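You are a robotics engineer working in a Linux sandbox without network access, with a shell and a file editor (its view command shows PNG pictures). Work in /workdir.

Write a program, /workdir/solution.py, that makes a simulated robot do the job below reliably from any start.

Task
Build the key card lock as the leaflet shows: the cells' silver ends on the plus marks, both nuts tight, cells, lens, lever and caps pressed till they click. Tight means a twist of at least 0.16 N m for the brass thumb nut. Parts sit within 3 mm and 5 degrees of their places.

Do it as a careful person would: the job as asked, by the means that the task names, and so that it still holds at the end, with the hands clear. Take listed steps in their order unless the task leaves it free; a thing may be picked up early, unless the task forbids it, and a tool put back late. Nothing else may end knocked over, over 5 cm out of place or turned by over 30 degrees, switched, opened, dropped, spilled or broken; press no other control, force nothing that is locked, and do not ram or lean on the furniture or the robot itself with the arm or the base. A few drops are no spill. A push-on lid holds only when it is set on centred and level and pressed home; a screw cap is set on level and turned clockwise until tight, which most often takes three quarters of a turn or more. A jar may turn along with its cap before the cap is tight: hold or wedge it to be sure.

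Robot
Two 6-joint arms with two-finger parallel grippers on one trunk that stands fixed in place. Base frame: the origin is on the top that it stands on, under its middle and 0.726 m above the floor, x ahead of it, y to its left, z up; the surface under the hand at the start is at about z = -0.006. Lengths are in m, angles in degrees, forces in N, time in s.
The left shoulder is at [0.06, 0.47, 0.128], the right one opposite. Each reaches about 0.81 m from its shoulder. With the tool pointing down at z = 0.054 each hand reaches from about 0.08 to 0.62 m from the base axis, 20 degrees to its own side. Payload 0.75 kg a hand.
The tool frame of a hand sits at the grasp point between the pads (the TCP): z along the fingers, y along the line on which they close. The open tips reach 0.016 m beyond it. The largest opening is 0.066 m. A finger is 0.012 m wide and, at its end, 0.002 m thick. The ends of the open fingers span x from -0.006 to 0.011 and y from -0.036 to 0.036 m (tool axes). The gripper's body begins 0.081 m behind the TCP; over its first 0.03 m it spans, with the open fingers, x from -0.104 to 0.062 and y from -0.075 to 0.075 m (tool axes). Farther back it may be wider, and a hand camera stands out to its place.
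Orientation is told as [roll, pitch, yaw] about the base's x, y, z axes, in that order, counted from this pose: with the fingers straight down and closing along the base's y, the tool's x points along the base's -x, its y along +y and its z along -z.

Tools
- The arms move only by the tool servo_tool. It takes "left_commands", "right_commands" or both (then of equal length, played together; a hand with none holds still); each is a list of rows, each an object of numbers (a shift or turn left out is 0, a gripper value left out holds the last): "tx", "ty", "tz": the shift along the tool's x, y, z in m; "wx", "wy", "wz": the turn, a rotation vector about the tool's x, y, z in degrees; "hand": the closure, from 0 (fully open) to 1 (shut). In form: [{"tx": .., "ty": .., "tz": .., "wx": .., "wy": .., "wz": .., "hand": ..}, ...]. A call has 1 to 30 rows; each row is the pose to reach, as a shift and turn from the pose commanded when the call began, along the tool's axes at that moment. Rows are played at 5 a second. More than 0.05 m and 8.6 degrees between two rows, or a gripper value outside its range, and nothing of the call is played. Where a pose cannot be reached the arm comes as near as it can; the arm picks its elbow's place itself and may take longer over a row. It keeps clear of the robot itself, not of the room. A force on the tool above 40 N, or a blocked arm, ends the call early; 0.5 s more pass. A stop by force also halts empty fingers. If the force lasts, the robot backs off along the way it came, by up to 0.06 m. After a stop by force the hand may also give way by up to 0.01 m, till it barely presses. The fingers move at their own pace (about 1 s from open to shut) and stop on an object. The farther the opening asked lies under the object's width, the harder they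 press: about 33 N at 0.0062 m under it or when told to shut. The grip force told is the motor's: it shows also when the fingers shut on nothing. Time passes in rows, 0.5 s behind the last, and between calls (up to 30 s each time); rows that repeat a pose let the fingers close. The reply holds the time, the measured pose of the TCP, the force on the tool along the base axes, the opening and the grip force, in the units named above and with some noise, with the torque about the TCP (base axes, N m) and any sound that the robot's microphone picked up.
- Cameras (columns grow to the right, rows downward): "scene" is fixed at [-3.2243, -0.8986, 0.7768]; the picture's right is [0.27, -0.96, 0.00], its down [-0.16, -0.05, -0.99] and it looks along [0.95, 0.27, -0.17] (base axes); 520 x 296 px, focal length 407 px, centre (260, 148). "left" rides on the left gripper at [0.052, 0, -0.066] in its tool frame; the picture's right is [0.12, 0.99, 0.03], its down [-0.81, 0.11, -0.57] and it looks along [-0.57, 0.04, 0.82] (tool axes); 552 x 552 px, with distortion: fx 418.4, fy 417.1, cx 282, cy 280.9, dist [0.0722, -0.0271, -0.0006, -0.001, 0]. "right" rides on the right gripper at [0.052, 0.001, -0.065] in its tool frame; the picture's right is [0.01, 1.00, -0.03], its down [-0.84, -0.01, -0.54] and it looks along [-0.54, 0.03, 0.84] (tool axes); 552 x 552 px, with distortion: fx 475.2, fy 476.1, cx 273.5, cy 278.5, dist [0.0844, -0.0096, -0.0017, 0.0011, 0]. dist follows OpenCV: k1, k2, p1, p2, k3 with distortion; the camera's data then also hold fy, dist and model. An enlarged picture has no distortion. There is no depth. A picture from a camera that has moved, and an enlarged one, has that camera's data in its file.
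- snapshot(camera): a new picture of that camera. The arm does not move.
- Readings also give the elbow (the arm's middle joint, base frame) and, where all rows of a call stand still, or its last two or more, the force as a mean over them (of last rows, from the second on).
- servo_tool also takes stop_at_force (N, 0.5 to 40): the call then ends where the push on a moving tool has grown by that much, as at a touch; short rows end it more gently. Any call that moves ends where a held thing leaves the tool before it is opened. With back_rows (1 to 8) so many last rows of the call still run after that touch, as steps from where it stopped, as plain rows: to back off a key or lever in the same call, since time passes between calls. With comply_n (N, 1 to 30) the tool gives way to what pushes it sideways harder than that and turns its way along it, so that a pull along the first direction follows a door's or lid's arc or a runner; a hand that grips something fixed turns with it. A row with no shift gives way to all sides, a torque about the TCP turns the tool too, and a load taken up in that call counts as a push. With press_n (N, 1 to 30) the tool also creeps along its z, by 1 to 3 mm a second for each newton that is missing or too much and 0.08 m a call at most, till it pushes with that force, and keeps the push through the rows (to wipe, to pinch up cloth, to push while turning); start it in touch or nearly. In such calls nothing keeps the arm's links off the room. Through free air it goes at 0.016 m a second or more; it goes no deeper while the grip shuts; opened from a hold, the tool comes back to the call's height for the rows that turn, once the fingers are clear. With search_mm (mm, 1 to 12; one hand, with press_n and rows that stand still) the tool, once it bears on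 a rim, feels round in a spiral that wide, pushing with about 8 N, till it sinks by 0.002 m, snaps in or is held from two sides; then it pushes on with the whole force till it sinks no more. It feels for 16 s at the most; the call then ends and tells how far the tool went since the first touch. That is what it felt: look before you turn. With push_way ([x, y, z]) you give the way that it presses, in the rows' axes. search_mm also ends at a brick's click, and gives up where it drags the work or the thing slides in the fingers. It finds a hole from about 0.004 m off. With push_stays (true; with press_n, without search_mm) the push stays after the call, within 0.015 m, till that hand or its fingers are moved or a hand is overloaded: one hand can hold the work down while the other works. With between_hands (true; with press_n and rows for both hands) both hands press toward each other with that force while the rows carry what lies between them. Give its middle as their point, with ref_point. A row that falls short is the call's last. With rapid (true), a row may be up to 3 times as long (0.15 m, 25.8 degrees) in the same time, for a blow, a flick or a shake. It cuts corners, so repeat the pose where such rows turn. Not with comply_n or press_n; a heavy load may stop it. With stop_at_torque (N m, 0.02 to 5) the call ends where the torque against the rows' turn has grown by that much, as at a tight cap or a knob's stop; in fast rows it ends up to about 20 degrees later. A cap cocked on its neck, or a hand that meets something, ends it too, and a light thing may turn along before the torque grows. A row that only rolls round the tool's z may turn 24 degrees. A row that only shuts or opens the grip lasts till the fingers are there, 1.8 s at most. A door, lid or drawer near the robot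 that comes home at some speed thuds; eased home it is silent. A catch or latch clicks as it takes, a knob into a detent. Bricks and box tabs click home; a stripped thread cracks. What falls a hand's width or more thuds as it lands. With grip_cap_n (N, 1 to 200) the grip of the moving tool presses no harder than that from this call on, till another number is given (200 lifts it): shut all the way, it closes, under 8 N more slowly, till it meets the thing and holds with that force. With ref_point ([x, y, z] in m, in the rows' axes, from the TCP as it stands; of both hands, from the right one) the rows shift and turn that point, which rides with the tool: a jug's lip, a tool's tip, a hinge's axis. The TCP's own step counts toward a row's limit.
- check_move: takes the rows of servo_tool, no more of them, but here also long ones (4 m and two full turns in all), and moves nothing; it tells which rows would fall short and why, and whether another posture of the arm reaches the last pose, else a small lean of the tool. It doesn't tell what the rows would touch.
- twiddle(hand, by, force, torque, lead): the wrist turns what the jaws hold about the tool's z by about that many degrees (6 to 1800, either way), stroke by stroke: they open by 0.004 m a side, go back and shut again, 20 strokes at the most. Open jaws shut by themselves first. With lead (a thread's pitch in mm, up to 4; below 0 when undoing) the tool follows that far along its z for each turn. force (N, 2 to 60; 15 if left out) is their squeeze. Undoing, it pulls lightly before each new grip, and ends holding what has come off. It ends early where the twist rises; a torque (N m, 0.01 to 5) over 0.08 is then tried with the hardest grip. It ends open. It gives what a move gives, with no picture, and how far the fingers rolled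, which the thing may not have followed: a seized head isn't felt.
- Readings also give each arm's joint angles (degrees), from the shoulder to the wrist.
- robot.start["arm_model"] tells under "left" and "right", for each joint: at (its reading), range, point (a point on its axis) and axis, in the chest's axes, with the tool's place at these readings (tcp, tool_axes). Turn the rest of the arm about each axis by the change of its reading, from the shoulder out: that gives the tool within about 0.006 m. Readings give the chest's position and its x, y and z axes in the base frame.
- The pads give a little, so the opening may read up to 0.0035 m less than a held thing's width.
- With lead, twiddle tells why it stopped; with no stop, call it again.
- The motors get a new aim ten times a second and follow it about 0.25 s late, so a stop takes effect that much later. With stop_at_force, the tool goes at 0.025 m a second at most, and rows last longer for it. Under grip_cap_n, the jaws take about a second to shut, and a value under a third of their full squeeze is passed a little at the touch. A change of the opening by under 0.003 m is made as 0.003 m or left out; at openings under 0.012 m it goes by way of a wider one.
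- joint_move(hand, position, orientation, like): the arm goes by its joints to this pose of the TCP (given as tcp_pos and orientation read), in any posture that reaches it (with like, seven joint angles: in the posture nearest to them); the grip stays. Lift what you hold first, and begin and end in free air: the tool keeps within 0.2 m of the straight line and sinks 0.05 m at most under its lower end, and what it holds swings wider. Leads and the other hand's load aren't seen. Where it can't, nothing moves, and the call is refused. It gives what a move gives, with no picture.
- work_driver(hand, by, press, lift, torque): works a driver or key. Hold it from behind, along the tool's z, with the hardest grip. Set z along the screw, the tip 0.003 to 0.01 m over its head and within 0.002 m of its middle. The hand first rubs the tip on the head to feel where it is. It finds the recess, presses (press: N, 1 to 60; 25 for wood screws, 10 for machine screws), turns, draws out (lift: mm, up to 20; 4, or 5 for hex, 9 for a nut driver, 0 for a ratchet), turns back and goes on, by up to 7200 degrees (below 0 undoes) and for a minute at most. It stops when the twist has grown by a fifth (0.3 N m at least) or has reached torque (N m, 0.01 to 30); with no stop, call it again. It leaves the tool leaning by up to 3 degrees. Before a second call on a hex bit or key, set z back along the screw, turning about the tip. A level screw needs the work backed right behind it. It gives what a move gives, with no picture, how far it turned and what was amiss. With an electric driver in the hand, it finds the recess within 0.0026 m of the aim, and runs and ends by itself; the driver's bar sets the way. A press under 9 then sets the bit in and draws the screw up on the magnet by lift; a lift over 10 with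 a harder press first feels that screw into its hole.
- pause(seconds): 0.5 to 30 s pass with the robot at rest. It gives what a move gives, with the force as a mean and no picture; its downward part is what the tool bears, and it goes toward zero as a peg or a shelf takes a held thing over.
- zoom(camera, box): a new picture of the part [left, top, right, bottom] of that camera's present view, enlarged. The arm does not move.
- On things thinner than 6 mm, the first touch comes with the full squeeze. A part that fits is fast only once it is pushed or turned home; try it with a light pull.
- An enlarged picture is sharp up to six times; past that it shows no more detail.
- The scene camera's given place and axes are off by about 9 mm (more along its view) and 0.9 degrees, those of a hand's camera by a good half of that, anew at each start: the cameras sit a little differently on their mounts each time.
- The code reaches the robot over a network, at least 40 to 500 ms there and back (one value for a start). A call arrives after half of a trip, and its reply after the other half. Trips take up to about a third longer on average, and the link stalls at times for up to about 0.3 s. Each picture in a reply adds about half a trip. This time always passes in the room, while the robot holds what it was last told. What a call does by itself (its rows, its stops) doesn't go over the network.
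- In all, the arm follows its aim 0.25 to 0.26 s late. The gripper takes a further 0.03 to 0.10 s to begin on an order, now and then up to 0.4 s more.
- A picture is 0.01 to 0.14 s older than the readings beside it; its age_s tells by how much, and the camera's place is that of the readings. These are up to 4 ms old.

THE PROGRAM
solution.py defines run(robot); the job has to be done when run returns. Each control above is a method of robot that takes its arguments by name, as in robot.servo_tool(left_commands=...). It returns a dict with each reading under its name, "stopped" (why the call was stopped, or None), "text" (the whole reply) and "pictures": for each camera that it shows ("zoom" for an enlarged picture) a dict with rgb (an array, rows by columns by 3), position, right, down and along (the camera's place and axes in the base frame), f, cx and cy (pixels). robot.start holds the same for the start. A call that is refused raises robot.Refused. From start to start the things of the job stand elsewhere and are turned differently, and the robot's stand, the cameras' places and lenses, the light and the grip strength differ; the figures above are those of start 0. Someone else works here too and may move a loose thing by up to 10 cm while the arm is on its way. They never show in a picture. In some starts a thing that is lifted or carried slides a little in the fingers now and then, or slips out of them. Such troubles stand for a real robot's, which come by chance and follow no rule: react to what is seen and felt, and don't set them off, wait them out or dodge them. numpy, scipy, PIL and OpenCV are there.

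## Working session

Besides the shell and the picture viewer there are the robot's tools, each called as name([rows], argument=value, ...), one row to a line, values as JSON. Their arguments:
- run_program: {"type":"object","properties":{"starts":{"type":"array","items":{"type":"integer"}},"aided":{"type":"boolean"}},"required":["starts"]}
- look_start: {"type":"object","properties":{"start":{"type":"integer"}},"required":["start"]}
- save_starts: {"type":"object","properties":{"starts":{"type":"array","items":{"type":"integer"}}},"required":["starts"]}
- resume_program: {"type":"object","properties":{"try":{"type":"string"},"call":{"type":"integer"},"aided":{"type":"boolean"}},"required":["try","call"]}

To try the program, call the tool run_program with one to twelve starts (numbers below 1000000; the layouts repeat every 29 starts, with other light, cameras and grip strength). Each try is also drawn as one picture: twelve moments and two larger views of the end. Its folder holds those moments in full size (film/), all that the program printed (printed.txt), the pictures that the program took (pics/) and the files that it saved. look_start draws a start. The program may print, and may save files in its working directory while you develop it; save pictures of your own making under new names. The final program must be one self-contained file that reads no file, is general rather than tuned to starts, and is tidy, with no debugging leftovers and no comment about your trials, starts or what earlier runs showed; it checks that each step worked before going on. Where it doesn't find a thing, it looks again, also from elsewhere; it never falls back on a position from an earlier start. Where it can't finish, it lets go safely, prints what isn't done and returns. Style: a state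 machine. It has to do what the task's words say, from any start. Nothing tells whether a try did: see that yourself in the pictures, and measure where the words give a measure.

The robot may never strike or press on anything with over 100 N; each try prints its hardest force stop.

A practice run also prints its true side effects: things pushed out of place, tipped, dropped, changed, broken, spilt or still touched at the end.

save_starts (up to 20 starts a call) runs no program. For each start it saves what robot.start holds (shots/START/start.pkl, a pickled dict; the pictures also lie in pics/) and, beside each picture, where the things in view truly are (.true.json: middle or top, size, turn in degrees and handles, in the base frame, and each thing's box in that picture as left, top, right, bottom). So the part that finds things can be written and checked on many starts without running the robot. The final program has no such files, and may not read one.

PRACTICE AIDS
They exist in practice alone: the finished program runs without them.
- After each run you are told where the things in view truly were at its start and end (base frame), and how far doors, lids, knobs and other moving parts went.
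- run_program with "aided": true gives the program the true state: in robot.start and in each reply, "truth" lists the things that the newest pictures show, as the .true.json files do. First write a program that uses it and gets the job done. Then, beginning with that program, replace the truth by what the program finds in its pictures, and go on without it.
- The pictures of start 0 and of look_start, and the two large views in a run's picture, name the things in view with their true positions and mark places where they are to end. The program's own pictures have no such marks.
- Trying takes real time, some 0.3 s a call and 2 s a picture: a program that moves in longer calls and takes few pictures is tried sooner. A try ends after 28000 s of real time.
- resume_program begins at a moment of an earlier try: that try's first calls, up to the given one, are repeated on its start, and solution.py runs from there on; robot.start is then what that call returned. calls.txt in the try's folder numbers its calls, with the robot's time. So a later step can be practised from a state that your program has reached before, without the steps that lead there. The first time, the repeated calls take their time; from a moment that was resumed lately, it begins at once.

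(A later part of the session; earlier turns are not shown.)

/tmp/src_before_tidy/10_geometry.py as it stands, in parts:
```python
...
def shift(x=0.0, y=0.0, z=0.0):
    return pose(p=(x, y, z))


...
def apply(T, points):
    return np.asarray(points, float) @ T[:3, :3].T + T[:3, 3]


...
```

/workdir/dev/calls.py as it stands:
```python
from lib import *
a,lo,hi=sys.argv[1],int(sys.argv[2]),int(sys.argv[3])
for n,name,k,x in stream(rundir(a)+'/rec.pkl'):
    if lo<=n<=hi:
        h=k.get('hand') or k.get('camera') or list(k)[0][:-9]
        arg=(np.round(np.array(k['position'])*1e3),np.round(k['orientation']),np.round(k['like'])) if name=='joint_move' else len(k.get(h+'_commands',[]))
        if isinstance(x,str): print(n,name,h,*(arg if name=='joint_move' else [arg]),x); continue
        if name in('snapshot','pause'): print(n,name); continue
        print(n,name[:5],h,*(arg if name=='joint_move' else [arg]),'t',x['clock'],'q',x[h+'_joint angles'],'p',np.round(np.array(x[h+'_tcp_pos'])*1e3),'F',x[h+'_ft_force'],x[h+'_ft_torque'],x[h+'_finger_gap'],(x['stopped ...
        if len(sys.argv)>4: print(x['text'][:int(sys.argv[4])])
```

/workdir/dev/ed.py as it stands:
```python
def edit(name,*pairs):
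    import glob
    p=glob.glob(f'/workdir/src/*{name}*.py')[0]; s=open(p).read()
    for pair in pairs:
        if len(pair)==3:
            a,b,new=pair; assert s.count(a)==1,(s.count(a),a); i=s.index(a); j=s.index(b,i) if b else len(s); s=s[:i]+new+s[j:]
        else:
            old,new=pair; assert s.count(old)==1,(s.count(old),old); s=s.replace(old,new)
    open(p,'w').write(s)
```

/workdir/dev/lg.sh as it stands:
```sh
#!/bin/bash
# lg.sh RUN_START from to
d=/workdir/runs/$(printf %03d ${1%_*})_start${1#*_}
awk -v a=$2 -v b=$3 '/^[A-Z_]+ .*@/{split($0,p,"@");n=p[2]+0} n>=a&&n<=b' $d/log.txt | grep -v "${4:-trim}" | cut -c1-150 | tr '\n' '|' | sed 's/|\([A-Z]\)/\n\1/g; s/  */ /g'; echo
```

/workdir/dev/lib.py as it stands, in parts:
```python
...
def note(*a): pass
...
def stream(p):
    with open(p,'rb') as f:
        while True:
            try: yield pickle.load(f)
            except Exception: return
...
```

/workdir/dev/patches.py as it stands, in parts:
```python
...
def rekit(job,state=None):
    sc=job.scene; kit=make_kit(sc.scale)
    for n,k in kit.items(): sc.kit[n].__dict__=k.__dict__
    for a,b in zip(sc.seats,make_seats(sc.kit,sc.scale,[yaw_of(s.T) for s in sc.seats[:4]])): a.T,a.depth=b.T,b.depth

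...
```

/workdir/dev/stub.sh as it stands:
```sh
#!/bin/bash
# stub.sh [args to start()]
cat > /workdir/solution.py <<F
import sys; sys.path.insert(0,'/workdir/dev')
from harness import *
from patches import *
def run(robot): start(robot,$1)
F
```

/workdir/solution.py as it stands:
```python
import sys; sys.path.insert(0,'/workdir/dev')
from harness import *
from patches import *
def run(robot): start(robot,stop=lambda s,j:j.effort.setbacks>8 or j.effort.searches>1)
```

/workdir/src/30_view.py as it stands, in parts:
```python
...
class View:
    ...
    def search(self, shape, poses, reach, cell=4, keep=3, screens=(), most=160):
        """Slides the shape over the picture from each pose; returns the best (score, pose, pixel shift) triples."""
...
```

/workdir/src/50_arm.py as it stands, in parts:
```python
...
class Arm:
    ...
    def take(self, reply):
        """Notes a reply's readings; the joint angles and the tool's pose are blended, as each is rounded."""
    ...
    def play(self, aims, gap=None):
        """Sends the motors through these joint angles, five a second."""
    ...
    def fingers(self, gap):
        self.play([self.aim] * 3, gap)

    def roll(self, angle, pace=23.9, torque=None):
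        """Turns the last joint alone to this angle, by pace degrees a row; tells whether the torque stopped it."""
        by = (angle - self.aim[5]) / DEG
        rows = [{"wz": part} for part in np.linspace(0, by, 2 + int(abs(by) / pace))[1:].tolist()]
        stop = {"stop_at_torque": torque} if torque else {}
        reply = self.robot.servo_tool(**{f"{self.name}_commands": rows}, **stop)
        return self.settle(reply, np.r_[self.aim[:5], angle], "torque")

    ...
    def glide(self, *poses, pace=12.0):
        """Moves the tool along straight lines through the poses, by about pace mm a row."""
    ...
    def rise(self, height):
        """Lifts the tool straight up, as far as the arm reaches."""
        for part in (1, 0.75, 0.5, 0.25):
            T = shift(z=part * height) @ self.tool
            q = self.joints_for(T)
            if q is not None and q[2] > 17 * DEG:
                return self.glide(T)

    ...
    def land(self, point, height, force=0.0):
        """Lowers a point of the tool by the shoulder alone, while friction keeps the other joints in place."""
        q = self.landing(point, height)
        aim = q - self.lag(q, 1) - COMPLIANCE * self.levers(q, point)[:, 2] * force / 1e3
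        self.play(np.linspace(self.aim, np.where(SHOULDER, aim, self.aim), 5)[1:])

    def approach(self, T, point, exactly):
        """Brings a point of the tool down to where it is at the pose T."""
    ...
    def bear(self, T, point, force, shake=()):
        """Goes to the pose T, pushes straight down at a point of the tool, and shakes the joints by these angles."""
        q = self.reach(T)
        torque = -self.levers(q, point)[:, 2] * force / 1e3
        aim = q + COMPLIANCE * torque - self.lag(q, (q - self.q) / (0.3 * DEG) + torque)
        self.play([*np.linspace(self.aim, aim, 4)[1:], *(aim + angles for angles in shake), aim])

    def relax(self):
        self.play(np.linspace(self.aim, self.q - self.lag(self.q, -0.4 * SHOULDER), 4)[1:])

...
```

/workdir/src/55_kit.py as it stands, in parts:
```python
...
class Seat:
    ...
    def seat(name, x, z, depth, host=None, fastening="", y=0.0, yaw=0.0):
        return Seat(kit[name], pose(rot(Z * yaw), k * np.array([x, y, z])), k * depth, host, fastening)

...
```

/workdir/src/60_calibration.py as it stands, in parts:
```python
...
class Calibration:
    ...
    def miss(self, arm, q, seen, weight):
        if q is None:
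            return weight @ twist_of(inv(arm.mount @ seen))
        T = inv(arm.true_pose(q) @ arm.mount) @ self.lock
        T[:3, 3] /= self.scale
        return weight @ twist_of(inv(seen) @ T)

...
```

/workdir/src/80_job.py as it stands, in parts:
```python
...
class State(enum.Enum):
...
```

```bash
cd /workdir/dev; cat > t_tmp.py <<'E'
from lib import *
import harness,re,collections
for r in sys.argv[1:]:
  for d in sorted(glob.glob(f'/workdir/runs/{int(r):03d}_*')):
    if not os.path.exists(d+'/rec.pkl'): continue
    L=open(d+'/log.txt').read()
    S=[(m[1],m[2],int(m[3])) for m in re.finditer(r'^([A-Z_]+) (.*) @(\d+)',L,re.M)]
    ends={m:k for (s,k,n),(t,_,m) in zip(S,S[1:]) if s=='PUSH' and t in('CHECK',)}; H={}
    for n,name,k,x in stream(d+'/rec.pkl'):
        if isinstance(x,str) or name!='servo_tool': continue
        s='left' if 'left_commands' in k else 'right'; row=k[s+'_commands'][-1]; H[n]=(1e3*np.array(x[s+'_tcp_pos']),np.array(x[s+'_ft_force']),np.array(x[s+'_joint angles'])[[1,3,5]],1e3*row.get('tz',0))
        if n in ends and n-3 in H:
            a,b,c=H[n-3],H[n-2],H[n-1]; m=re.search(rf'@{n} .*?sits [a-z ]+ \S+ \[([^\]]*)\]',L,re.S); z=float(m[1].split()[2])
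            if b[1][2]<-4 or c[0][2]-a[0][2]>1.3 or z>1.2: print(d[-12:],n,ends[n],'q',a[2],(b[2]-a[2]).round(1),(c[2]-b[2]).round(1),'Fz',a[1][2],b[1][2],c[1][2],'tz %.1f'%b[3],'dz %.1f %.1f'%(b[0][2]-a[0][2],c[0][2]-b[0][2]),'sits z',z)
E
python t_tmp.py 51 59
```

```text
051_start164 177 cell q [51.1 42.2 87.9] [0. 0. 0.] [ 0.  -0.2  0.2] Fz 8.3 -4.7 -1.8 tz -31.9 dz 0.1 0.9 sits z -0.21
051_start170 121 cell q [28.1 83.9 65.5] [0. 0. 0.] [0. 0. 0.] Fz 12.1 -4.7 -1.4 tz -25.5 dz 0.2 -0.1 sits z 0.47
051_start170 217 cell q [ 17.9 104.   41.8] [0. 0. 0.] [ 0.   0.  -0.2] Fz 10.8 -6.4 -1.3 tz -21.7 dz 0.0 0.4 sits z 0.38
051_start170 805 lever cap q [47.  44.4 62.4] [-0.1  0.   0. ] [ 0.   0.  -0.1] Fz 19.4 -11.4 -0.7 tz -47.9 dz 0.2 0.5 sits z 0.18
051_start171 239 hub q [52.4 40.9 67.9] [ 0.  -0.2  0.1] [ 0.  -0.2  0. ] Fz 2.9 -1.1 -1.1 tz -23.2 dz 1.1 1.2 sits z -0.32
051_start173 786 lens q [ 12.9 108.9  42.2] [0. 0. 0.] [0. 0. 0.] Fz 8.5 -4.9 -1.2 tz -19.0 dz 0.0 0.0 sits z 1.37
051_start174 256 motor q [33.  76.8 67.4] [0. 0. 0.] [0.  0.1 0. ] Fz 8.4 -1.5 -0.7 tz -20.4 dz -0.1 -0.1 sits z 2.52
051_start174 787 lens q [50.7 40.3 89.2] [ 0.1 -0.3  0.2] [ 0.1 -0.5  0.2] Fz 20.7 -12.8 1.0 tz -45.4 dz 0.3 1.6 sits z 0.77
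051_start175 240 cell q [53.3 40.9 73.7] [ 0.2 -0.3  0.3] [ 0.   0.1 -0.2] Fz 11.5 -4.3 -0.3 tz -37.0 dz -0.2 0.1 sits z 0.06
051_start175 729 keyhole cap q [43.4 53.8 73.9] [0. 0. 0.] [0. 0. 0.] Fz 17.9 -6.3 -1.0 tz -45.0 dz 0.0 0.0 sits z 0.32
051_start176 209 cell q [51.4 47.7 55.2] [ 0.   0.1 -0.1] [0. 0. 0.] Fz 11.0 -6.3 0.1 tz -34.3 dz -0.1 0.1 sits z -0.29
051_start178 118 cell q [35.1 72.4 71.6] [ 0.  -0.3  0.3] [ 0.  -0.1 -0.2] Fz 10.0 -7.2 -0.3 tz -27.7 dz 1.0 0.9 sits z 1.45
059_start181 238 cell q [ 17.3 102.   61.6] [0. 0. 0.] [0.  0.  0.2] Fz 10.4 -4.3 -1.0 tz -20.0 dz -0.1 0.0 sits z -0.09
059_start182 729 lens q [ 11.8 109.7  45. ] [0.1 0.  0. ] [0. 0. 0.] Fz 17.0 -4.1 -0.8 tz -26.5 dz 0.0 -0.1 sits z 0.59
059_start183 118 cell q [27.5 87.4 64.8] [0.  0.  0.1] [0. 0. 0.] Fz 11.5 -10.4 -0.3 tz -24.2 dz 0.3 0.1 sits z -0.31
059_start186 182 cell q [51.2 46.  71.7] [ 0.1 -0.3  0.3] [ 0.  -0.2  0.1] Fz 11.4 -8.5 -0.6 tz -35.6 dz 0.6 1.0 sits z 1.64
059_start187 299 motor q [50.1 45.7 85.1] [-0.1 -0.5  0.6] [ 0.  -0.1 -0.4] Fz 9.3 -0.9 -0.3 tz -14.2 dz 3.7 0.8 sits z -0.8
059_start187 457 spindle q [40.2 58.2 83.4] [ 0.  -0.3  0.4] [ 0.  -0.1  0.1] Fz 2.8 -1.5 -2.2 tz -18.7 dz 1.3 0.4 sits z -1.59
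059_start189 215 cell q [53.6 38.6 76.4] [ 0.  -0.2  0.3] [ 0.  -0.5  0.2] Fz 10.3 -8.2 -1.3 tz -36.6 dz 1.2 2.6 sits z 1.89
059_start189 731 keyhole cap q [39.9 60.7 62.2] [0. 0. 0.] [0. 0. 0.] Fz 20.7 -9.4 -1.1 tz -45.2 dz 0.0 0.0 sits z 0.28
```

```bash
cd /workdir/dev; cat > t_tmp2.py <<'E'
from ed import edit
edit('50_arm',("""    def relax(self):
        self.play(np.linspace(self.aim, self.q - self.lag(self.q, -0.4 * SHOULDER), 4)[1:])
""",'''    def relax(self):
        """Takes a push off, ever more slowly, so that it does not turn into a pull."""
        aim = self.q - self.lag(self.q, -0.4 * SHOULDER)
        self.play(aim + np.outer(np.linspace(0.8, 0, 7) ** 2.5, self.aim - aim))
'''),
("""        self.force = np.array(reply[f"{self.name}_ft_force"])
""","""        self.force = np.array(reply[f"{self.name}_ft_force"])
        self.twist = reply[f"{self.name}_ft_torque"][2]
"""))
edit('80_job',("""        for _ in range(10):
            arm.roll(ends[0])""","""        for _ in range(12):
            arm.roll(ends[0])"""),
("""            if stopped and arm.roll(arm.aim[5] + 30 * DEG, 1.5, NUT_TORQUE):
                self.seat.fastened = "crack" not in arm.sounds
                note("  tight", arm.q[5] / DEG, arm.sounds)
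                break
            if height > 4:
                height -= 1
                arm.land(point, apply(arm.tool, point)[2] - 1)
            stopped = arm.roll(ends[1], 12, 0.1)
""","""            if not stopped:
                if height > 4:
                    height -= 1
                    arm.land(point, apply(arm.tool, point)[2] - 1)
                stopped = arm.roll(ends[1], 12, 0.1)
            elif arm.roll(arm.aim[5] + 30 * DEG, 1.5, NUT_TORQUE) or arm.twist > NUT_TORQUE + WRIST_FRICTION:
                self.seat.fastened = "crack" not in arm.sounds
                note("  tight", arm.q[5] / DEG, arm.sounds)
                break
            else:
                stopped = arm.twist > 0.1 + WRIST_FRICTION
"""),
("NUT_TORQUE = 0.22\n","NUT_TORQUE, WRIST_FRICTION = 0.22, 0.03\n"))
E
python t_tmp2.py; cat build.py; grep -n "\.force" ../src/*.py | grep -v "note(" | cut -c1-160;  ./stub.sh "stop=lambda s,j:s.name=='CHOOSE' and j.seat.done,resume='/workdir/runs/059_start190/st/553.pkl',patch=rekit"
```

```text
import glob,re,subprocess
s=''.join(open(f).read() for f in sorted(glob.glob('/workdir/src/*.py')))
s=''.join(l for l in s.splitlines(True) if not l.strip().startswith('note(') and '#DEV' not in l)
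s=s.replace("def run(self, state=State.FIND_LOCK):\n","def run(self):\n        state = State.FIND_LOCK\n").rstrip()+'\n'
compile(s,'solution.py','exec'); open('/workdir/solution.py','w').write(s)
print(len(s.splitlines()),'lines;',sum(len(l)>120 for l in s.splitlines()),'long')
../src/50_arm.py:203:        self.force = np.array(reply[f"{self.name}_ft_force"])
```

resume_program(try="059_start190", call=553, aided=true)

```text
start 190: the program ran to its end; ended at 1095 s after 47 calls; force stops 0; side effects: none; picture: runs/060_start190/film.png
truly, at the start (base frame, m): circuit board middle [0.431, -0.298, 0.004], turned 8.0 degrees; reader coil middle [0.322, -0.252, 0.002], turned -129.0 degrees; lock motor middle [0.136, -0.052, 0.006], turned 111.0 degrees; lever hub middle [0.03, 0.11, 0.006], turned 12.0 degrees; spring ring middle [0.154, -0.123, 0.002], turned 7.0 degrees; square spindle middle [0.391, -0.22, 0.026], turned 119.0 degrees; lock cover middle [0.38, 0.01, 0.013], turned -88.0 degrees; orange lock cell middle [0.348, 0.268, 0.004], turned 180.0 degrees; orange lock cell middle [0.455, -0.202, 0.004], turned -149.0 degrees; orange lock cell middle [0.246, 0.183, 0.004], turned -67.0 degrees; orange lock cell middle [0.328, -0.303, 0.004], turned 140.0 degrees; brass thumb nut middle [0.043, 0.248, 0.004], turned -164.0 degrees; brass thumb nut middle [0.371, -0.341, 0.004], turned 121.0 degrees; reader lens middle [0.268, 0.267, 0.003], turned -76.0 degrees; keyhole cap middle [0.073, 0.011, 0.003], turned -132.0 degrees; door lever middle [0.529, -0.318, 0.008], turned -48.0 degrees
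truly, at the end (base frame, m): lever hub middle [0.275, -0.116, 0.036], turned -79.0 degrees; square spindle middle [0.276, -0.122, 0.053], turned 11.0 degrees; key cylinder middle [0.283, -0.158, 0.039], turned 100.0 degrees; lock cover middle [0.262, -0.046, 0.042], turned -79.0 degrees; orange lock cell middle [0.227, 0.061, 0.036], turned -79.0 degrees; brass thumb nut middle [0.234, 0.103, 0.06], turned 170.0 degrees; brass thumb nut middle [0.29, -0.195, 0.06], turned -51.0 degrees; reader lens middle [0.268, 0.267, 0.003], turned -76.0 degrees; keyhole cap middle [0.073, 0.011, 0.003], turned -132.0 degrees; door lever middle [0.529, -0.318, 0.008], turned -48.0 degrees; wooden spindle holder middle [0.39, -0.22, 0.007], turned -64.0 degrees; carton of spare cells middle [0.465, 0.51, 0.026], turned -78.0 degrees; card lock leaflet middle [0.564, 0.017, 0.138], turned -79.0 degrees
sim 1094 real 113 cpu 2
```

```bash
cd /workdir/dev; ./lg.sh 60_190 0 150 "trim\|route\|off\|located" | cut -c1-1300; ./stub.sh "stop=lambda s,j:s.name=='CHOOSE' and j.seat.done,resume='/workdir/runs/059_start189/st/209.pkl',patch=rekit"
```

```text
TIGHTEN nut @0 t=0| # 3| glided [-0.13 -0.25 -0.41]| landed [-0.13 -0.25 -0.41]| stroke False 161.31 [-0.21 0.02 4.92] [0.06, -0.09, 0.01] [-1.3 -1.4 5.2] 21.80 21.20| glided [-0.12 -0.67 1.16]| landed [-0.12 -0.67 1.16]| stroke False 161.61 [-0.46 -0.12 7.25] [0.08, 0.15, -0.01] [-2.5 -4.5 1.7] 21.90 21.30| stroke False 161.18 [0.08 0.8 6.48] [0.12, -0.02, 0.03] [-2.7 -2.2 1.6] 22.30 24.20| stroke False 161.22 [0.12 1.03 3.98] [-0.06, 0.15, 0.07] [-1.4 -0.7 1.4] 22.30 24.20| stroke False 161.10 [0.1 1.34 3.07] [0.02, 0.13, 0.04] [0.8 1.5 -0.7] 21.80 21.10| stroke False 161.22 [0.03 1.57 1.99] [0.01, 0.04, 0.03] [2.2 3. 0.1] 21.80 21.80|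 stroke True 20.51 [0.17 1.15 1.72] [-0.05, -0.1, -0.08] [-0.6 0. 1.3] 22.30 24.60| tight -136.89 
CHECK nut @42 t=1088| # 45| # 47| measured 0.54 [0.09 -0.14 0.5 -0.18 -0.24 -0. ]| measured 0.52 [-0.51 0.12 0.21 0.45 0.09 -0. ]| sits nut 0.54 [-0.23 0.17 0.02] [0.3 0.46] True
CHOOSE nut @47 t=1094|
```

resume_program(try="059_start189", call=209, aided=true)

```text
start 189: the program ran to its end; ended at 418 s after 12 calls; force stops 0; side effects: none; picture: runs/061_start189/film.png
truly, at the start (base frame, m): circuit board middle [0.514, 0.337, 0.006], turned -139.0 degrees; reader coil middle [0.266, 0.366, 0.004], turned -83.0 degrees; lock motor middle [0.546, -0.281, 0.008], turned 17.0 degrees; lever hub middle [0.086, 0.204, 0.007], turned 176.0 degrees; spring ring middle [0.228, -0.416, 0.004], turned -130.0 degrees; square spindle middle [0.331, -0.216, 0.03], turned -64.0 degrees; key cylinder middle [0.258, -0.201, 0.01], turned 13.0 degrees; lock cover middle [0.424, 0.116, 0.016], turned 87.0 degrees; orange lock cell middle [0.239, 0.453, 0.005], turned 10.0 degrees; orange lock cell middle [0.257, -0.288, 0.005], turned 109.0 degrees; orange lock cell middle [0.542, 0.419, 0.005], turned -18.0 degrees; orange lock cell middle [0.132, -0.228, 0.005], turned 53.0 degrees; brass thumb nut middle [0.239, 0.301, 0.005], turned -65.0 degrees; brass thumb nut middle [0.217, -0.036, 0.005], turned 97.0 degrees; reader lens middle [0.359, 0.42, 0.005], turned 49.0 degrees; keyhole cap middle [0.178, 0.397, 0.004], turned 58.0 degrees
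truly, at the end (base frame, m): circuit board middle [0.514, 0.337, 0.006], turned -139.0 degrees; lock motor middle [0.546, -0.281, 0.008], turned 17.0 degrees; lever hub middle [0.086, 0.204, 0.007], turned 176.0 degrees; spring ring middle [0.228, -0.416, 0.004], turned -130.0 degrees; key cylinder middle [0.258, -0.201, 0.01], turned 13.0 degrees; lock cover middle [0.424, 0.116, 0.016], turned 87.0 degrees; orange lock cell middle [0.304, 0.161, 0.041], turned -91.0 degrees; orange lock cell middle [0.27, 0.102, 0.042], turned -91.0 degrees; orange lock cell middle [0.271, 0.161, 0.041], turned -91.0 degrees; orange lock cell middle [0.302, 0.101, 0.041], turned -90.0 degrees; brass thumb nut middle [0.217, -0.036, 0.005], turned 97.0 degrees; keyhole cap middle [0.178, 0.397, 0.004], turned 58.0 degrees; door lever middle [0.409, -0.168, 0.018], turned -180.0 degrees; lever cap middle [0.398, -0.279, 0.004], turned -180.0 degrees; carton of blank cards middle [0.446, -0.478, 0.026], turned -83.0 degrees; wooden spindle holder middle [0.331, -0.216, 0.009], turned -81.0 degrees
sim 417 real 21 cpu 2
```

```bash
cd /workdir/dev; ./lg.sh 61_189 0 150 "trim\|route\|off\|located" | cut -c1-1300; python calls.py 61_189 1 8 | cut -c1-200
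```

```text
PUSH cell @0 t=0| push 2.00 [-0.84 -0.02 6.33] [-0.24 0.74 -0.13] [-2.7 -7.8 0.3] 13.00| push 2.00 [-0.02 -0.11 4.34] [-0.07 -0.11 -0.04] [1.5 4.6 4. ] 13.00| SOUND heard: snap| push 2.00 [0.22 -0.15 -0.05] [0.14 -0.06 -0.08] [0.8 0.6 8.9] 13.00
CHECK cell @6 t=401| # 10| # 12| measured 0.74 [-0.23 0.15 0.31 -0. 0.88 0.67]| measured 0.64 [0.13 -0. 0.58 -0. -0.61 -1.07]| sits cell 0.74 [-0.06 0.2 0.33] [1.1 1.23] True
CHOOSE cell @12 t=417|
1 servo right 4 t 391.2 q [70.0, 53.7, 0.0, 37.5, 1.5, 77.5, -20.8] p [266. 111.  56.] F [1.5, 4.6, 4.0] [-0.13, 0.08, -0.02] 0.013  
2 servo right 4 t 392.8 q [69.9, 53.5, 0.0, 38.7, 1.6, 76.3, -20.9] p [267. 111.  52.] F [0.8, 0.6, 8.9] [-0.24, 0.09, 0.01] 0.013  snap
3 servo right 10 t 395.6 q [69.9, 53.3, 0.0, 39.1, 1.8, 76.0, -21.0] p [266. 110.  51.] F [3.7, 10.2, 16.1] [-0.31, 0.07, 0.03] 0.013  
4 servo right 7 t 397.8 q [69.9, 53.4, 0.0, 38.8, 1.7, 76.3, -21.0] p [266. 110.  52.] F [-1.1, -2.9, -9.2] [0.17, -0.08, -0.01] 0.013  
5 servo right 3 t 399.6 q [69.9, 53.3, 0.0, 39.0, 1.7, 75.9, -21.0] p [266. 111.  51.] F [-0.1, -0.9, -0.8] [0.12, -0.02, -0.03] 0.021  
6 servo right 5 t 401.4 q [69.9, 53.3, 0.0, 32.0, 1.7, 83.1, -20.5] p [266. 110.  89.] F [-0.9, -3.4, -1.1] [0.09, -0.07, 0.01] 0.021  
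7 servo right 30 t 408.3 q [29.4, -3.9, 0.0, 90.0, -0.6, 89.1, -1.0] p [ 370. -298.  252.] F [2.7, 2.0, 1.2] [-0.02, -0.02, -0.03] 0.021  
8 servo right 15 t 412.2 q [10.7, -31.6, 0.0, 118.5, -2.0, 91.5, 9.1] p [ 256. -440.  231.] F [2.7, 0.2, 0.2] [0.06, -0.12, -0.01] 0.021  
```

```bash
cd /workdir/dev; cat >> patches.py <<'E'

def probe_relax(job,state):
    import lib
    rekit(job); relax=Arm.relax
    def rigged(arm):
        say=lambda w:lib.note('  P',w,arm.force,(arm.q-arm.aim)/DEG,arm.tool[2,3])
        tool,point=job.goal@inv(job.held),job.held[:3,3]
        for k in range(4):
            say('push'); relax(arm); say('relaxed')
            if k==0: lib.note('  T',arm.reply['text'][:700].replace('\n',' / '))
            for _ in range(3):
                if k%2: arm.play([arm.aim])
                else: arm.take(arm.robot.pause(seconds=0.5))
                say('later')
            arm.bear(shift(z=-1)@tool,point,10,SHAKE)
        relax(arm)
    Arm.relax=rigged
E
./stub.sh "stop=lambda s,j:s.name=='CHECK',resume='/workdir/runs/059_start189/st/209.pkl',patch=probe_relax"
```

```text
(no output)
```

resume_program(try="059_start189", call=209, aided=true)

```text
start 189: the program ran to its end; ended at 436 s after 26 calls; force stops 0; side effects: none; picture: runs/062_start189/film.png
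truly, at the start (base frame, m): circuit board middle [0.514, 0.337, 0.006], turned -139.0 degrees; reader coil middle [0.266, 0.366, 0.004], turned -83.0 degrees; lock motor middle [0.546, -0.281, 0.008], turned 17.0 degrees; lever hub middle [0.086, 0.204, 0.007], turned 176.0 degrees; spring ring middle [0.228, -0.416, 0.004], turned -130.0 degrees; square spindle middle [0.331, -0.216, 0.03], turned -64.0 degrees; key cylinder middle [0.258, -0.201, 0.01], turned 13.0 degrees; lock cover middle [0.424, 0.116, 0.016], turned 87.0 degrees; orange lock cell middle [0.239, 0.453, 0.005], turned 10.0 degrees; orange lock cell middle [0.257, -0.288, 0.005], turned 109.0 degrees; orange lock cell middle [0.542, 0.419, 0.005], turned -18.0 degrees; orange lock cell middle [0.132, -0.228, 0.005], turned 53.0 degrees; brass thumb nut middle [0.239, 0.301, 0.005], turned -65.0 degrees; brass thumb nut middle [0.217, -0.036, 0.005], turned 97.0 degrees; reader lens middle [0.359, 0.42, 0.005], turned 49.0 degrees; keyhole cap middle [0.178, 0.397, 0.004], turned 58.0 degrees
truly, at the end (base frame, m): circuit board middle [0.514, 0.337, 0.006], turned -139.0 degrees; reader coil middle [0.266, 0.366, 0.004], turned -83.0 degrees; lock motor middle [0.546, -0.281, 0.008], turned 17.0 degrees; lever hub middle [0.086, 0.204, 0.007], turned 176.0 degrees; spring ring middle [0.228, -0.416, 0.004], turned -130.0 degrees; key cylinder middle [0.258, -0.201, 0.01], turned 13.0 degrees; lock cover middle [0.424, 0.116, 0.016], turned 87.0 degrees; orange lock cell middle [0.304, 0.161, 0.041], turned -91.0 degrees; orange lock cell middle [0.27, 0.102, 0.044], turned -91.0 degrees; orange lock cell middle [0.271, 0.161, 0.041], turned -91.0 degrees; orange lock cell middle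 [0.302, 0.101, 0.041], turned -90.0 degrees; brass thumb nut middle [0.239, 0.301, 0.005], turned -65.0 degrees; brass thumb nut middle [0.217, -0.036, 0.005], turned 97.0 degrees; reader lens middle [0.359, 0.42, 0.005], turned 49.0 degrees; keyhole cap middle [0.178, 0.397, 0.004], turned 58.0 degrees; card lock leaflet middle [0.607, 0.051, 0.127], turned -88.0 degrees
sim 435 real 38 cpu 1
```

```bash
cd /workdir/dev; grep "  [PT] \|SOUND" ../runs/062_start189/log.txt | cut -c1-800
```

```text
  SOUND heard: snap
  P push [3. 8.9 15.7] [-0.06 -1.02 0.02 0.21 -0.73 -0.05] 50.75
  P relaxed [-1.3 -3.1 -10.6] [0.02 2.29 0.37 -0.12 0.2 0.02] 50.92
  T clock: 397.8 / left_tcp_pos: [0.2484, 0.4455, 0.2311] / left_orientation: [1.4, 1.0, 0.4] / left_ft_force: [2.8, -1.1, 0.4] / left_ft_torque: [0.02, -0.07, -0.01] / left_finger_gap: 0.0656 / left_gripper_force: 0.1 / left_joint angles: [8.7, -31.4, 0.0, 118.4, -1.2, 94.2, 9.0] / left_elbow: [-0.0442, 0.4862, 0.4149] / right_tcp_pos: [0.2665, 0.1103, 0.0514] / right_orientation: [-2.6, -11.4, 90.9] / right_ft_force: [-1.3, -3.1, -10.6] / right_ft_torque: [0.19, -0.08, 0.03] / right_finger_gap: 0.013 / right_gripper_force: 32.8 / right_joint angles: [69.9, 53.3, 0.0, 39.1, 1.7, 76.1, -21.0] / right_elbow: [0.1551, -0.2108, 0.2591] / right joints allow a turn about the tool's z of: [190.0, -150.0] / chest position: [0.0, 0.0002, 
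  P later [-1.8 -2. -9.7] [0.02 2.32 0.31 -0.12 0.22 0.02] 50.97
  P later [-1. -2.7 -9.4] [0.02 2.31 0.3 -0.12 0.22 0.02] 51.04
  P later [-1.5 -3. -9.5] [0.02 2.31 0.3 -0.12 0.22 0.02] 51.04
  P push [3.1 9.2 16.4] [-0.05 -0.86 -0.31 0.17 -0.53 -0.07] 50.72
  P relaxed [2.2 5.6 0.8] [0.01 2.2 0.6 -0.05 -0.07 0. ] 50.73
  P later [0.8 6.1 0.7] [0.01 2.2 0.6 -0.05 -0.07 0. ] 50.73
  P later [2.3 6.4 1.4] [0.01 2.2 0.6 -0.05 -0.07 0. ] 50.73
  P later [2.4 7. 0.7] [0.01 2.2 0.6 -0.05 -0.07 0. ] 50.73
  P push [1.6 4. 12.3] [-0.08 -0.82 -0.37 0.26 -0.5 -0.07] 50.74
  P relaxed [-1. -5.5 -4.7] [-0. 2.38 -0.21 -0.03 0.72 0.01] 53.00
  P later [-1.7 -6.6 -5.6] [-0. 2.38 -0.21 -0.03 0.72 0.01] 53.00
  P later [-2.4 -5.3 -5.4] [-0. 2.38 -0.21 -0.03 0.72 0.01] 53.00
  P later [-2.1 -4.8 -4.3] [-0. 2.38 -0.21 -0.03 0.72 0.01] 53.07
  P push [-3. -7.4 13.2] [-0.07 -0.66 -0.7 0.2 0.32 -0.06] 50.73
  P relaxed [1. 3.2 -4.1] [-0. 2.38 0.08 -0.03 0.42 0. ] 51.54
  P later [0.3 2.9 -2. ] [-0.01 2.38 0.09 0. 0.43 -0. ] 51.52
  P later [1. 3.4 -1.3] [-0.01 2.38 0.09 0. 0.43 -0. ] 51.52
  P later [1.1 2.1 -1.7] [-0.01 2.38 0.09 0. 0.43 -0. ] 51.52
```

```bash
cd /workdir/dev; cat > t_tmp2.py <<'E'
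from ed import edit
edit('50_arm',('''    def relax(self):
        """Takes a push off, ever more slowly, so that it does not turn into a pull."""
        aim = self.q - self.lag(self.q, -0.4 * SHOULDER)
        self.play(aim + np.outer(np.linspace(0.8, 0, 7) ** 2.5, self.aim - aim))
''','''    def relax(self, part=1.0):
        """Takes a push off, or this part of it."""
        change = self.q - self.lag(self.q, -0.4 * SHOULDER) - self.aim
        self.play([self.aim + part * k * change for k in (0.35, 0.65, 0.87, 1)])
'''))
E
python t_tmp2.py; cat >> patches.py <<'E'

def probe_relax(job,state):
    import lib
    rekit(job); relax=Arm.relax
    def rigged(arm,part=1):
        tool,point=job.goal@inv(job.held),job.held[:3,3]
        for k in range(18):
            part=(1,.75,.6)[k%3]; z=[arm.tool[2,3]]; relax(arm,part); z+=[arm.tool[2,3]]; f=arm.force[2]; arm.fingers(21); z+=[arm.tool[2,3]]
            lib.note('  P',float(part),np.array(z),f,arm.force[2]); arm.glide(shift(z=4)@tool); arm.approach(tool,point,False); arm.fingers(0)
            arm.bear(shift(z=-1)@tool,point,10,SHAKE)
        relax(arm,.7)
    Arm.relax=rigged
E
```

```text
(no output)
```

resume_program(try="059_start189", call=209, aided=true)

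```text
start 189: the program ran to its end; ended at 593 s after 117 calls; force stops 0; side effects: none; picture: runs/063_start189/film.png
truly, at the start (base frame, m): circuit board middle [0.514, 0.337, 0.006], turned -139.0 degrees; reader coil middle [0.266, 0.366, 0.004], turned -83.0 degrees; lock motor middle [0.546, -0.281, 0.008], turned 17.0 degrees; lever hub middle [0.086, 0.204, 0.007], turned 176.0 degrees; spring ring middle [0.228, -0.416, 0.004], turned -130.0 degrees; square spindle middle [0.331, -0.216, 0.03], turned -64.0 degrees; key cylinder middle [0.258, -0.201, 0.01], turned 13.0 degrees; lock cover middle [0.424, 0.116, 0.016], turned 87.0 degrees; orange lock cell middle [0.239, 0.453, 0.005], turned 10.0 degrees; orange lock cell middle [0.257, -0.288, 0.005], turned 109.0 degrees; orange lock cell middle [0.542, 0.419, 0.005], turned -18.0 degrees; orange lock cell middle [0.132, -0.228, 0.005], turned 53.0 degrees; brass thumb nut middle [0.239, 0.301, 0.005], turned -65.0 degrees; brass thumb nut middle [0.217, -0.036, 0.005], turned 97.0 degrees; reader lens middle [0.359, 0.42, 0.005], turned 49.0 degrees; keyhole cap middle [0.178, 0.397, 0.004], turned 58.0 degrees
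truly, at the end (base frame, m): circuit board middle [0.514, 0.337, 0.006], turned -139.0 degrees; reader coil middle [0.266, 0.366, 0.004], turned -83.0 degrees; lock motor middle [0.546, -0.281, 0.008], turned 17.0 degrees; lever hub middle [0.086, 0.204, 0.007], turned 176.0 degrees; spring ring middle [0.228, -0.416, 0.004], turned -130.0 degrees; key cylinder middle [0.258, -0.201, 0.01], turned 13.0 degrees; lock cover middle [0.424, 0.116, 0.016], turned 87.0 degrees; orange lock cell middle [0.304, 0.161, 0.041], turned -91.0 degrees; orange lock cell middle [0.27, 0.102, 0.044], turned -91.0 degrees; orange lock cell middle [0.271, 0.161, 0.041], turned -91.0 degrees; orange lock cell middle [0.302, 0.101, 0.041], turned -90.0 degrees; brass thumb nut middle [0.239, 0.301, 0.005], turned -65.0 degrees; brass thumb nut middle [0.217, -0.036, 0.005], turned 97.0 degrees; reader lens middle [0.359, 0.42, 0.005], turned 49.0 degrees; keyhole cap middle [0.178, 0.397, 0.004], turned 58.0 degrees; card lock leaflet middle [0.607, 0.051, 0.127], turned -88.0 degrees
sim 593 real 151 cpu 1
```

```bash
cd /workdir/dev; grep "  [PT] \|SOUND\|SETB" ../runs/063_start189/log.txt | cut -c1-200 | sort -s -k2,2
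```

```text
  P 0.60 [50.9 50.99 50.94] 7.60 0.40
  P 0.60 [50.6 50.8 50.73] 1.20 8.60
  P 0.60 [50.84 50.92 50.82] 7.00 3.20
  P 0.60 [50.79 50.85 50.8 ] 4.40 1.60
  P 0.60 [50.73 50.92 51. ] 8.00 2.20
  P 0.60 [50.56 50.74 51. ] 8.90 7.40
  P 0.75 [50.65 50.81 50.91] 4.40 1.10
  P 0.75 [50.77 50.7 50.68] 5.20 0.40
  P 0.75 [51.62 51.61 51.25] 2.70 0.60
  P 0.75 [50.63 50.68 50.69] 4.00 3.40
  P 0.75 [50.92 50.88 52.24] -6.60 -1.10
  P 0.75 [50.74 50.81 50.83] -0.10 -1.30
  P 1.00 [50.68 50.85 50.88] -10.80 -1.40
  P 1.00 [50.73 50.81 50.96] 1.50 -0.20
  P 1.00 [50.73 50.81 50.82] -0.30 -0.90
  P 1.00 [50.84 52.93 53.82] -8.20 -0.40
  P 1.00 [50.79 50.79 50.94] -4.90 -1.10
  P 1.00 [50.88 52.66 53.03] -1.20 -0.40
  SOUND heard: snap
```

```bash
cd /workdir/dev; python calls.py 63_189 110 118 | cut -c1-200; cat >> patches.py <<'E'

def probe_relax(job,state):
    import lib
    rekit(job); relax=Arm.relax
    def rigged(arm,part=1):
        tool,point=job.goal@inv(job.held),job.held[:3,3]
        def true():
            t=arm.robot.snapshot(camera=arm.name)['truth']; return [1e3*it['centre'][2] for it in t if norm(1e3*np.array(it['centre'])-job.goal[:3,3])<12 and 'cell' in it['name']]
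        for k in range(12):
            part=(1,.5,.25)[k%3]; z=[arm.tool[2,3]]; c=true(); relax(arm,part); z+=[arm.tool[2,3]]; c+=true(); f=arm.force[2]; arm.fingers(21); z+=[arm.tool[2,3]]; c+=true()
            arm.rise(20); c+=true()
            lib.note('  P',float(part),np.array(z),f,c); arm.approach(tool,point,False); arm.fingers(0)
            arm.bear(shift(z=-1)@tool,point,10,SHAKE)
        relax(arm,.5)
    Arm.relax=rigged
E
```

```text
110 servo right 3 t 581.1 q [69.7, 53.2, 0.0, 39.2, 1.5, 75.7, -20.9] p [269. 110.  52.] F [4.5, 8.0, 7.4] [-0.15, 0.05, -0.02] 0.0204  
111 servo right 2 t 582.4 q [69.9, 53.5, 0.0, 37.9, 1.7, 77.1, -20.9] p [266. 111.  56.] F [-1.0, -4.0, -0.5] [0.09, -0.06, 0.03] 0.0208  
112 servo right 2 t 583.6 q [69.9, 53.6, 0.0, 38.6, 1.7, 76.8, -20.9] p [266. 110.  52.] F [-0.6, -2.4, 2.4] [-0.09, 0.0, -0.03] 0.0208  
113 servo right 3 t 585.2 q [69.9, 53.5, 0.0, 38.8, 1.6, 76.5, -20.9] p [266. 110.  51.] F [0.7, 2.3, 11.5] [-0.15, 0.16, -0.03] 0.0128  
114 servo right 10 t 588.0 q [69.9, 53.7, 0.0, 38.4, 1.7, 76.8, -21.0] p [266. 110.  51.] F [1.5, 1.6, 16.1] [-0.33, 0.03, 0.02] 0.0128  
115 servo right 4 t 589.6 q [69.9, 53.1, 0.0, 39.5, 1.7, 75.9, -21.0] p [266. 110.  51.] F [3.8, 9.8, 5.4] [-0.28, 0.12, 0.04] 0.0128  
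116 servo right 3 t 591.2 q [69.9, 53.0, 0.0, 39.6, 1.5, 75.9, -21.0] p [266. 109.  51.] F [-0.1, 0.8, 1.8] [0.13, -0.01, -0.02] 0.0208  
117 servo right 5 t 593.0 q [69.9, 52.9, 0.0, 32.8, 1.3, 82.7, -20.5] p [267. 108.  88.] F [-2.6, -6.0, -2.5] [0.11, -0.03, 0.0] 0.0208  
```

resume_program(try="059_start189", call=209, aided=true)

```text
start 189: the program ran to its end; ended at 561 s after 129 calls; force stops 0; side effects: none; picture: runs/064_start189/film.png
truly, at the start (base frame, m): circuit board middle [0.514, 0.337, 0.006], turned -139.0 degrees; reader coil middle [0.266, 0.366, 0.004], turned -83.0 degrees; lock motor middle [0.546, -0.281, 0.008], turned 17.0 degrees; lever hub middle [0.086, 0.204, 0.007], turned 176.0 degrees; spring ring middle [0.228, -0.416, 0.004], turned -130.0 degrees; square spindle middle [0.331, -0.216, 0.03], turned -64.0 degrees; key cylinder middle [0.258, -0.201, 0.01], turned 13.0 degrees; lock cover middle [0.424, 0.116, 0.016], turned 87.0 degrees; orange lock cell middle [0.239, 0.453, 0.005], turned 10.0 degrees; orange lock cell middle [0.257, -0.288, 0.005], turned 109.0 degrees; orange lock cell middle [0.542, 0.419, 0.005], turned -18.0 degrees; orange lock cell middle [0.132, -0.228, 0.005], turned 53.0 degrees; brass thumb nut middle [0.239, 0.301, 0.005], turned -65.0 degrees; brass thumb nut middle [0.217, -0.036, 0.005], turned 97.0 degrees; reader lens middle [0.359, 0.42, 0.005], turned 49.0 degrees; keyhole cap middle [0.178, 0.397, 0.004], turned 58.0 degrees
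truly, at the end (base frame, m): circuit board middle [0.514, 0.337, 0.006], turned -139.0 degrees; reader coil middle [0.266, 0.366, 0.004], turned -83.0 degrees; lock motor middle [0.546, -0.281, 0.008], turned 17.0 degrees; lever hub middle [0.086, 0.204, 0.007], turned 176.0 degrees; spring ring middle [0.228, -0.416, 0.004], turned -130.0 degrees; key cylinder middle [0.258, -0.201, 0.01], turned 13.0 degrees; lock cover middle [0.424, 0.116, 0.016], turned 87.0 degrees; orange lock cell middle [0.304, 0.161, 0.041], turned -91.0 degrees; orange lock cell middle [0.27, 0.102, 0.041], turned -91.0 degrees; orange lock cell middle [0.271, 0.161, 0.041], turned -91.0 degrees; orange lock cell middle [0.302, 0.101, 0.041], turned -90.0 degrees; brass thumb nut middle [0.239, 0.301, 0.005], turned -65.0 degrees; brass thumb nut middle [0.217, -0.036, 0.005], turned 97.0 degrees; reader lens middle [0.359, 0.42, 0.005], turned 49.0 degrees; keyhole cap middle [0.178, 0.397, 0.004], turned 58.0 degrees; wooden spindle holder middle [0.331, -0.216, 0.009], turned -81.0 degrees
sim 561 real 159 cpu 3
```

```bash
cd /workdir/dev; grep "  [PT] \|SOUND\|SETB" ../runs/064_start189/log.txt | cut -c1-200 | sort -s -k2,2
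```

```text
  P 0.25 [51.38 51.56 50.81] 5.60 [41.0, 41.0, 41.0, 41.0]
  P 0.25 [50.7 50.78 50.85] 12.20 [41.0, 41.0, 41.0, 41.0]
  P 0.25 [52.63 52.86 50.64] 11.90 [41.0, 41.0, 41.0, 41.0]
  P 0.25 [50.64 50.76 50.91] 13.50 [41.0, 41.0, 41.0, 41.0]
  P 0.50 [50.81 51.02 50.93] 5.40 [41.0, 41.0, 41.0, 41.0]
  P 0.50 [50.9 50.91 50.73] 1.10 [41.0, 41.0, 41.0, 41.0]
  P 0.50 [50.71 50.78 50.78] -0.20 [41.0, 41.0, 41.0, 41.0]
  P 0.50 [50.68 50.92 50.82] 2.60 [41.0, 41.0, 41.0, 41.0]
  P 1.00 [50.68 50.83 50.86] -9.70 [41.0, 41.0, 41.0, 41.0]
  P 1.00 [50.85 51.02 51.08] -4.00 [41.0, 41.0, 41.0, 41.0]
  P 1.00 [50.62 50.6 53.02] 0.00 [41.0, 41.0, 41.0, 41.0]
  P 1.00 [50.96 51.09 51.04] -0.50 [41.0, 41.0, 41.0, 41.0]
  SOUND heard: snap
```

```bash
cd /workdir/dev; cat > t_tmp2.py <<'E'
from ed import edit
edit('80_job',("""        if seat.fastened and seat.kind.name == "cell":
            arm.bear(shift(z=-1) @ tool, point, 10, SHAKE)
        arm.relax()
""","""        if seat.fastened and seat.kind.name == "cell":
            arm.bear(shift(z=-1) @ tool, point, 10, SHAKE)
            arm.relax(0.55)
        else:
            arm.relax()
"""),
("""            if "snap" in arm.sounds:
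                break
""","""            if "snap" in arm.sounds or seat.fastened and force > 10:
                break
"""),
("""        seat.fastened = "snap" in arm.sounds
""","""        seat.fastened |= "snap" in arm.sounds
"""),
('''"""Presses with the fingertips on a part that has not clicked in the grip; the lever is kept true meanwhile."""''','''"""Presses with the fingertips on a part that did not go home in the grip; the lever is kept true meanwhile."""'''),
("""        if seen and seat.fastened == bool(seat.fastening)""","""        if seen and seat.fastened and kind.name == "cell" and miss[2] > 1.4 and not effort.flaws:
            effort.flaws += 1
            return State.PRESS
        if seen and seat.fastened == bool(seat.fastening)"""))
edit('50_arm',("""        self.force = np.array(reply[f"{self.name}_ft_force"])
""","""        self.force = np.array(reply[f"{self.name}_ft_force"])  #DEV
"""))
E
python t_tmp2.py;  ./stub.sh "stop=lambda s,j:s.name=='CHOOSE' and j.seat.done,resume='/workdir/runs/059_start189/st/215.pkl',patch=rekit"
```

```text
(no output)
```

resume_program(try="059_start189", call=215, aided=true)

```text
start 189: the program ran to its end; ended at 453 s after 24 calls; force stops 0; side effects: none; picture: runs/065_start189/film.png
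truly, at the start (base frame, m): circuit board middle [0.514, 0.337, 0.006], turned -139.0 degrees; reader coil middle [0.266, 0.366, 0.004], turned -83.0 degrees; lock motor middle [0.546, -0.281, 0.008], turned 17.0 degrees; lever hub middle [0.086, 0.204, 0.007], turned 176.0 degrees; spring ring middle [0.228, -0.416, 0.004], turned -130.0 degrees; square spindle middle [0.331, -0.216, 0.03], turned -64.0 degrees; key cylinder middle [0.258, -0.201, 0.01], turned 13.0 degrees; lock cover middle [0.424, 0.116, 0.016], turned 87.0 degrees; orange lock cell middle [0.239, 0.453, 0.005], turned 10.0 degrees; orange lock cell middle [0.257, -0.288, 0.005], turned 109.0 degrees; orange lock cell middle [0.542, 0.419, 0.005], turned -18.0 degrees; orange lock cell middle [0.132, -0.228, 0.005], turned 53.0 degrees; brass thumb nut middle [0.239, 0.301, 0.005], turned -65.0 degrees; brass thumb nut middle [0.217, -0.036, 0.005], turned 97.0 degrees; reader lens middle [0.359, 0.42, 0.005], turned 49.0 degrees; keyhole cap middle [0.178, 0.397, 0.004], turned 58.0 degrees
truly, at the end (base frame, m): circuit board middle [0.514, 0.337, 0.006], turned -139.0 degrees; reader coil middle [0.266, 0.366, 0.004], turned -83.0 degrees; lock motor middle [0.546, -0.281, 0.008], turned 17.0 degrees; lever hub middle [0.086, 0.204, 0.007], turned 176.0 degrees; spring ring middle [0.228, -0.416, 0.004], turned -130.0 degrees; key cylinder middle [0.258, -0.201, 0.01], turned 13.0 degrees; lock cover middle [0.424, 0.116, 0.016], turned 87.0 degrees; orange lock cell middle [0.304, 0.161, 0.041], turned -91.0 degrees; orange lock cell middle [0.27, 0.102, 0.041], turned -91.0 degrees; orange lock cell middle [0.271, 0.161, 0.041], turned -91.0 degrees; orange lock cell middle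 [0.302, 0.101, 0.041], turned -90.0 degrees; brass thumb nut middle [0.239, 0.301, 0.005], turned -65.0 degrees; brass thumb nut middle [0.217, -0.036, 0.005], turned 97.0 degrees; keyhole cap middle [0.178, 0.397, 0.004], turned 58.0 degrees; door lever middle [0.409, -0.168, 0.018], turned -180.0 degrees; lever cap middle [0.398, -0.279, 0.004], turned -180.0 degrees
sim 452 real 41 cpu 3
```

```bash
cd /workdir/dev; ./lg.sh 65_189 0 150 "trim\|route\|off\|located" | cut -c1-900
```

```text
CHECK cell @0 t=0| # 4| # 6| measured 0.75 [-0.04 0.22 1.57 0. 0.13 0.44]| measured 0.62 [0.04 0.31 2.04 -0. -0.21 -0.57]| sits cell 0.75 [-0.03 0.25 1.89] [0.46 0.6 ] True
PRESS cell @6 t=416| # 9| measured 0.82 [-0.92 0.07 3.54 -0. 1.86 0.35]| glided [1.14 -0.19 0.21]| landed [0.04 0.41 0.55]| press 2 [0.39 0.73 -1.72] [1.5 -0.8 5.5]| press 5 [-0.13 1.61 -1.74] [3.5 -2.3 10.2]| press 8 [-0.03 1.6 -1.72] [2.2 0. 13.4]| press 11 [-0.2 1.71 -1.77] [1. -0.5 10.5]
CHECK cell @19 t=445| # 22| # 24| measured 0.78 [-1.12 -0.8 3.13 0. -0.09 0.49]| measured 0.76 [0.05 -0.24 0.26 0. -0.4 -0.33]| sits cell 0.78 [-0.45 0.14 -0.08] [0.49 0.52] True
CHOOSE cell @24 t=452|
```

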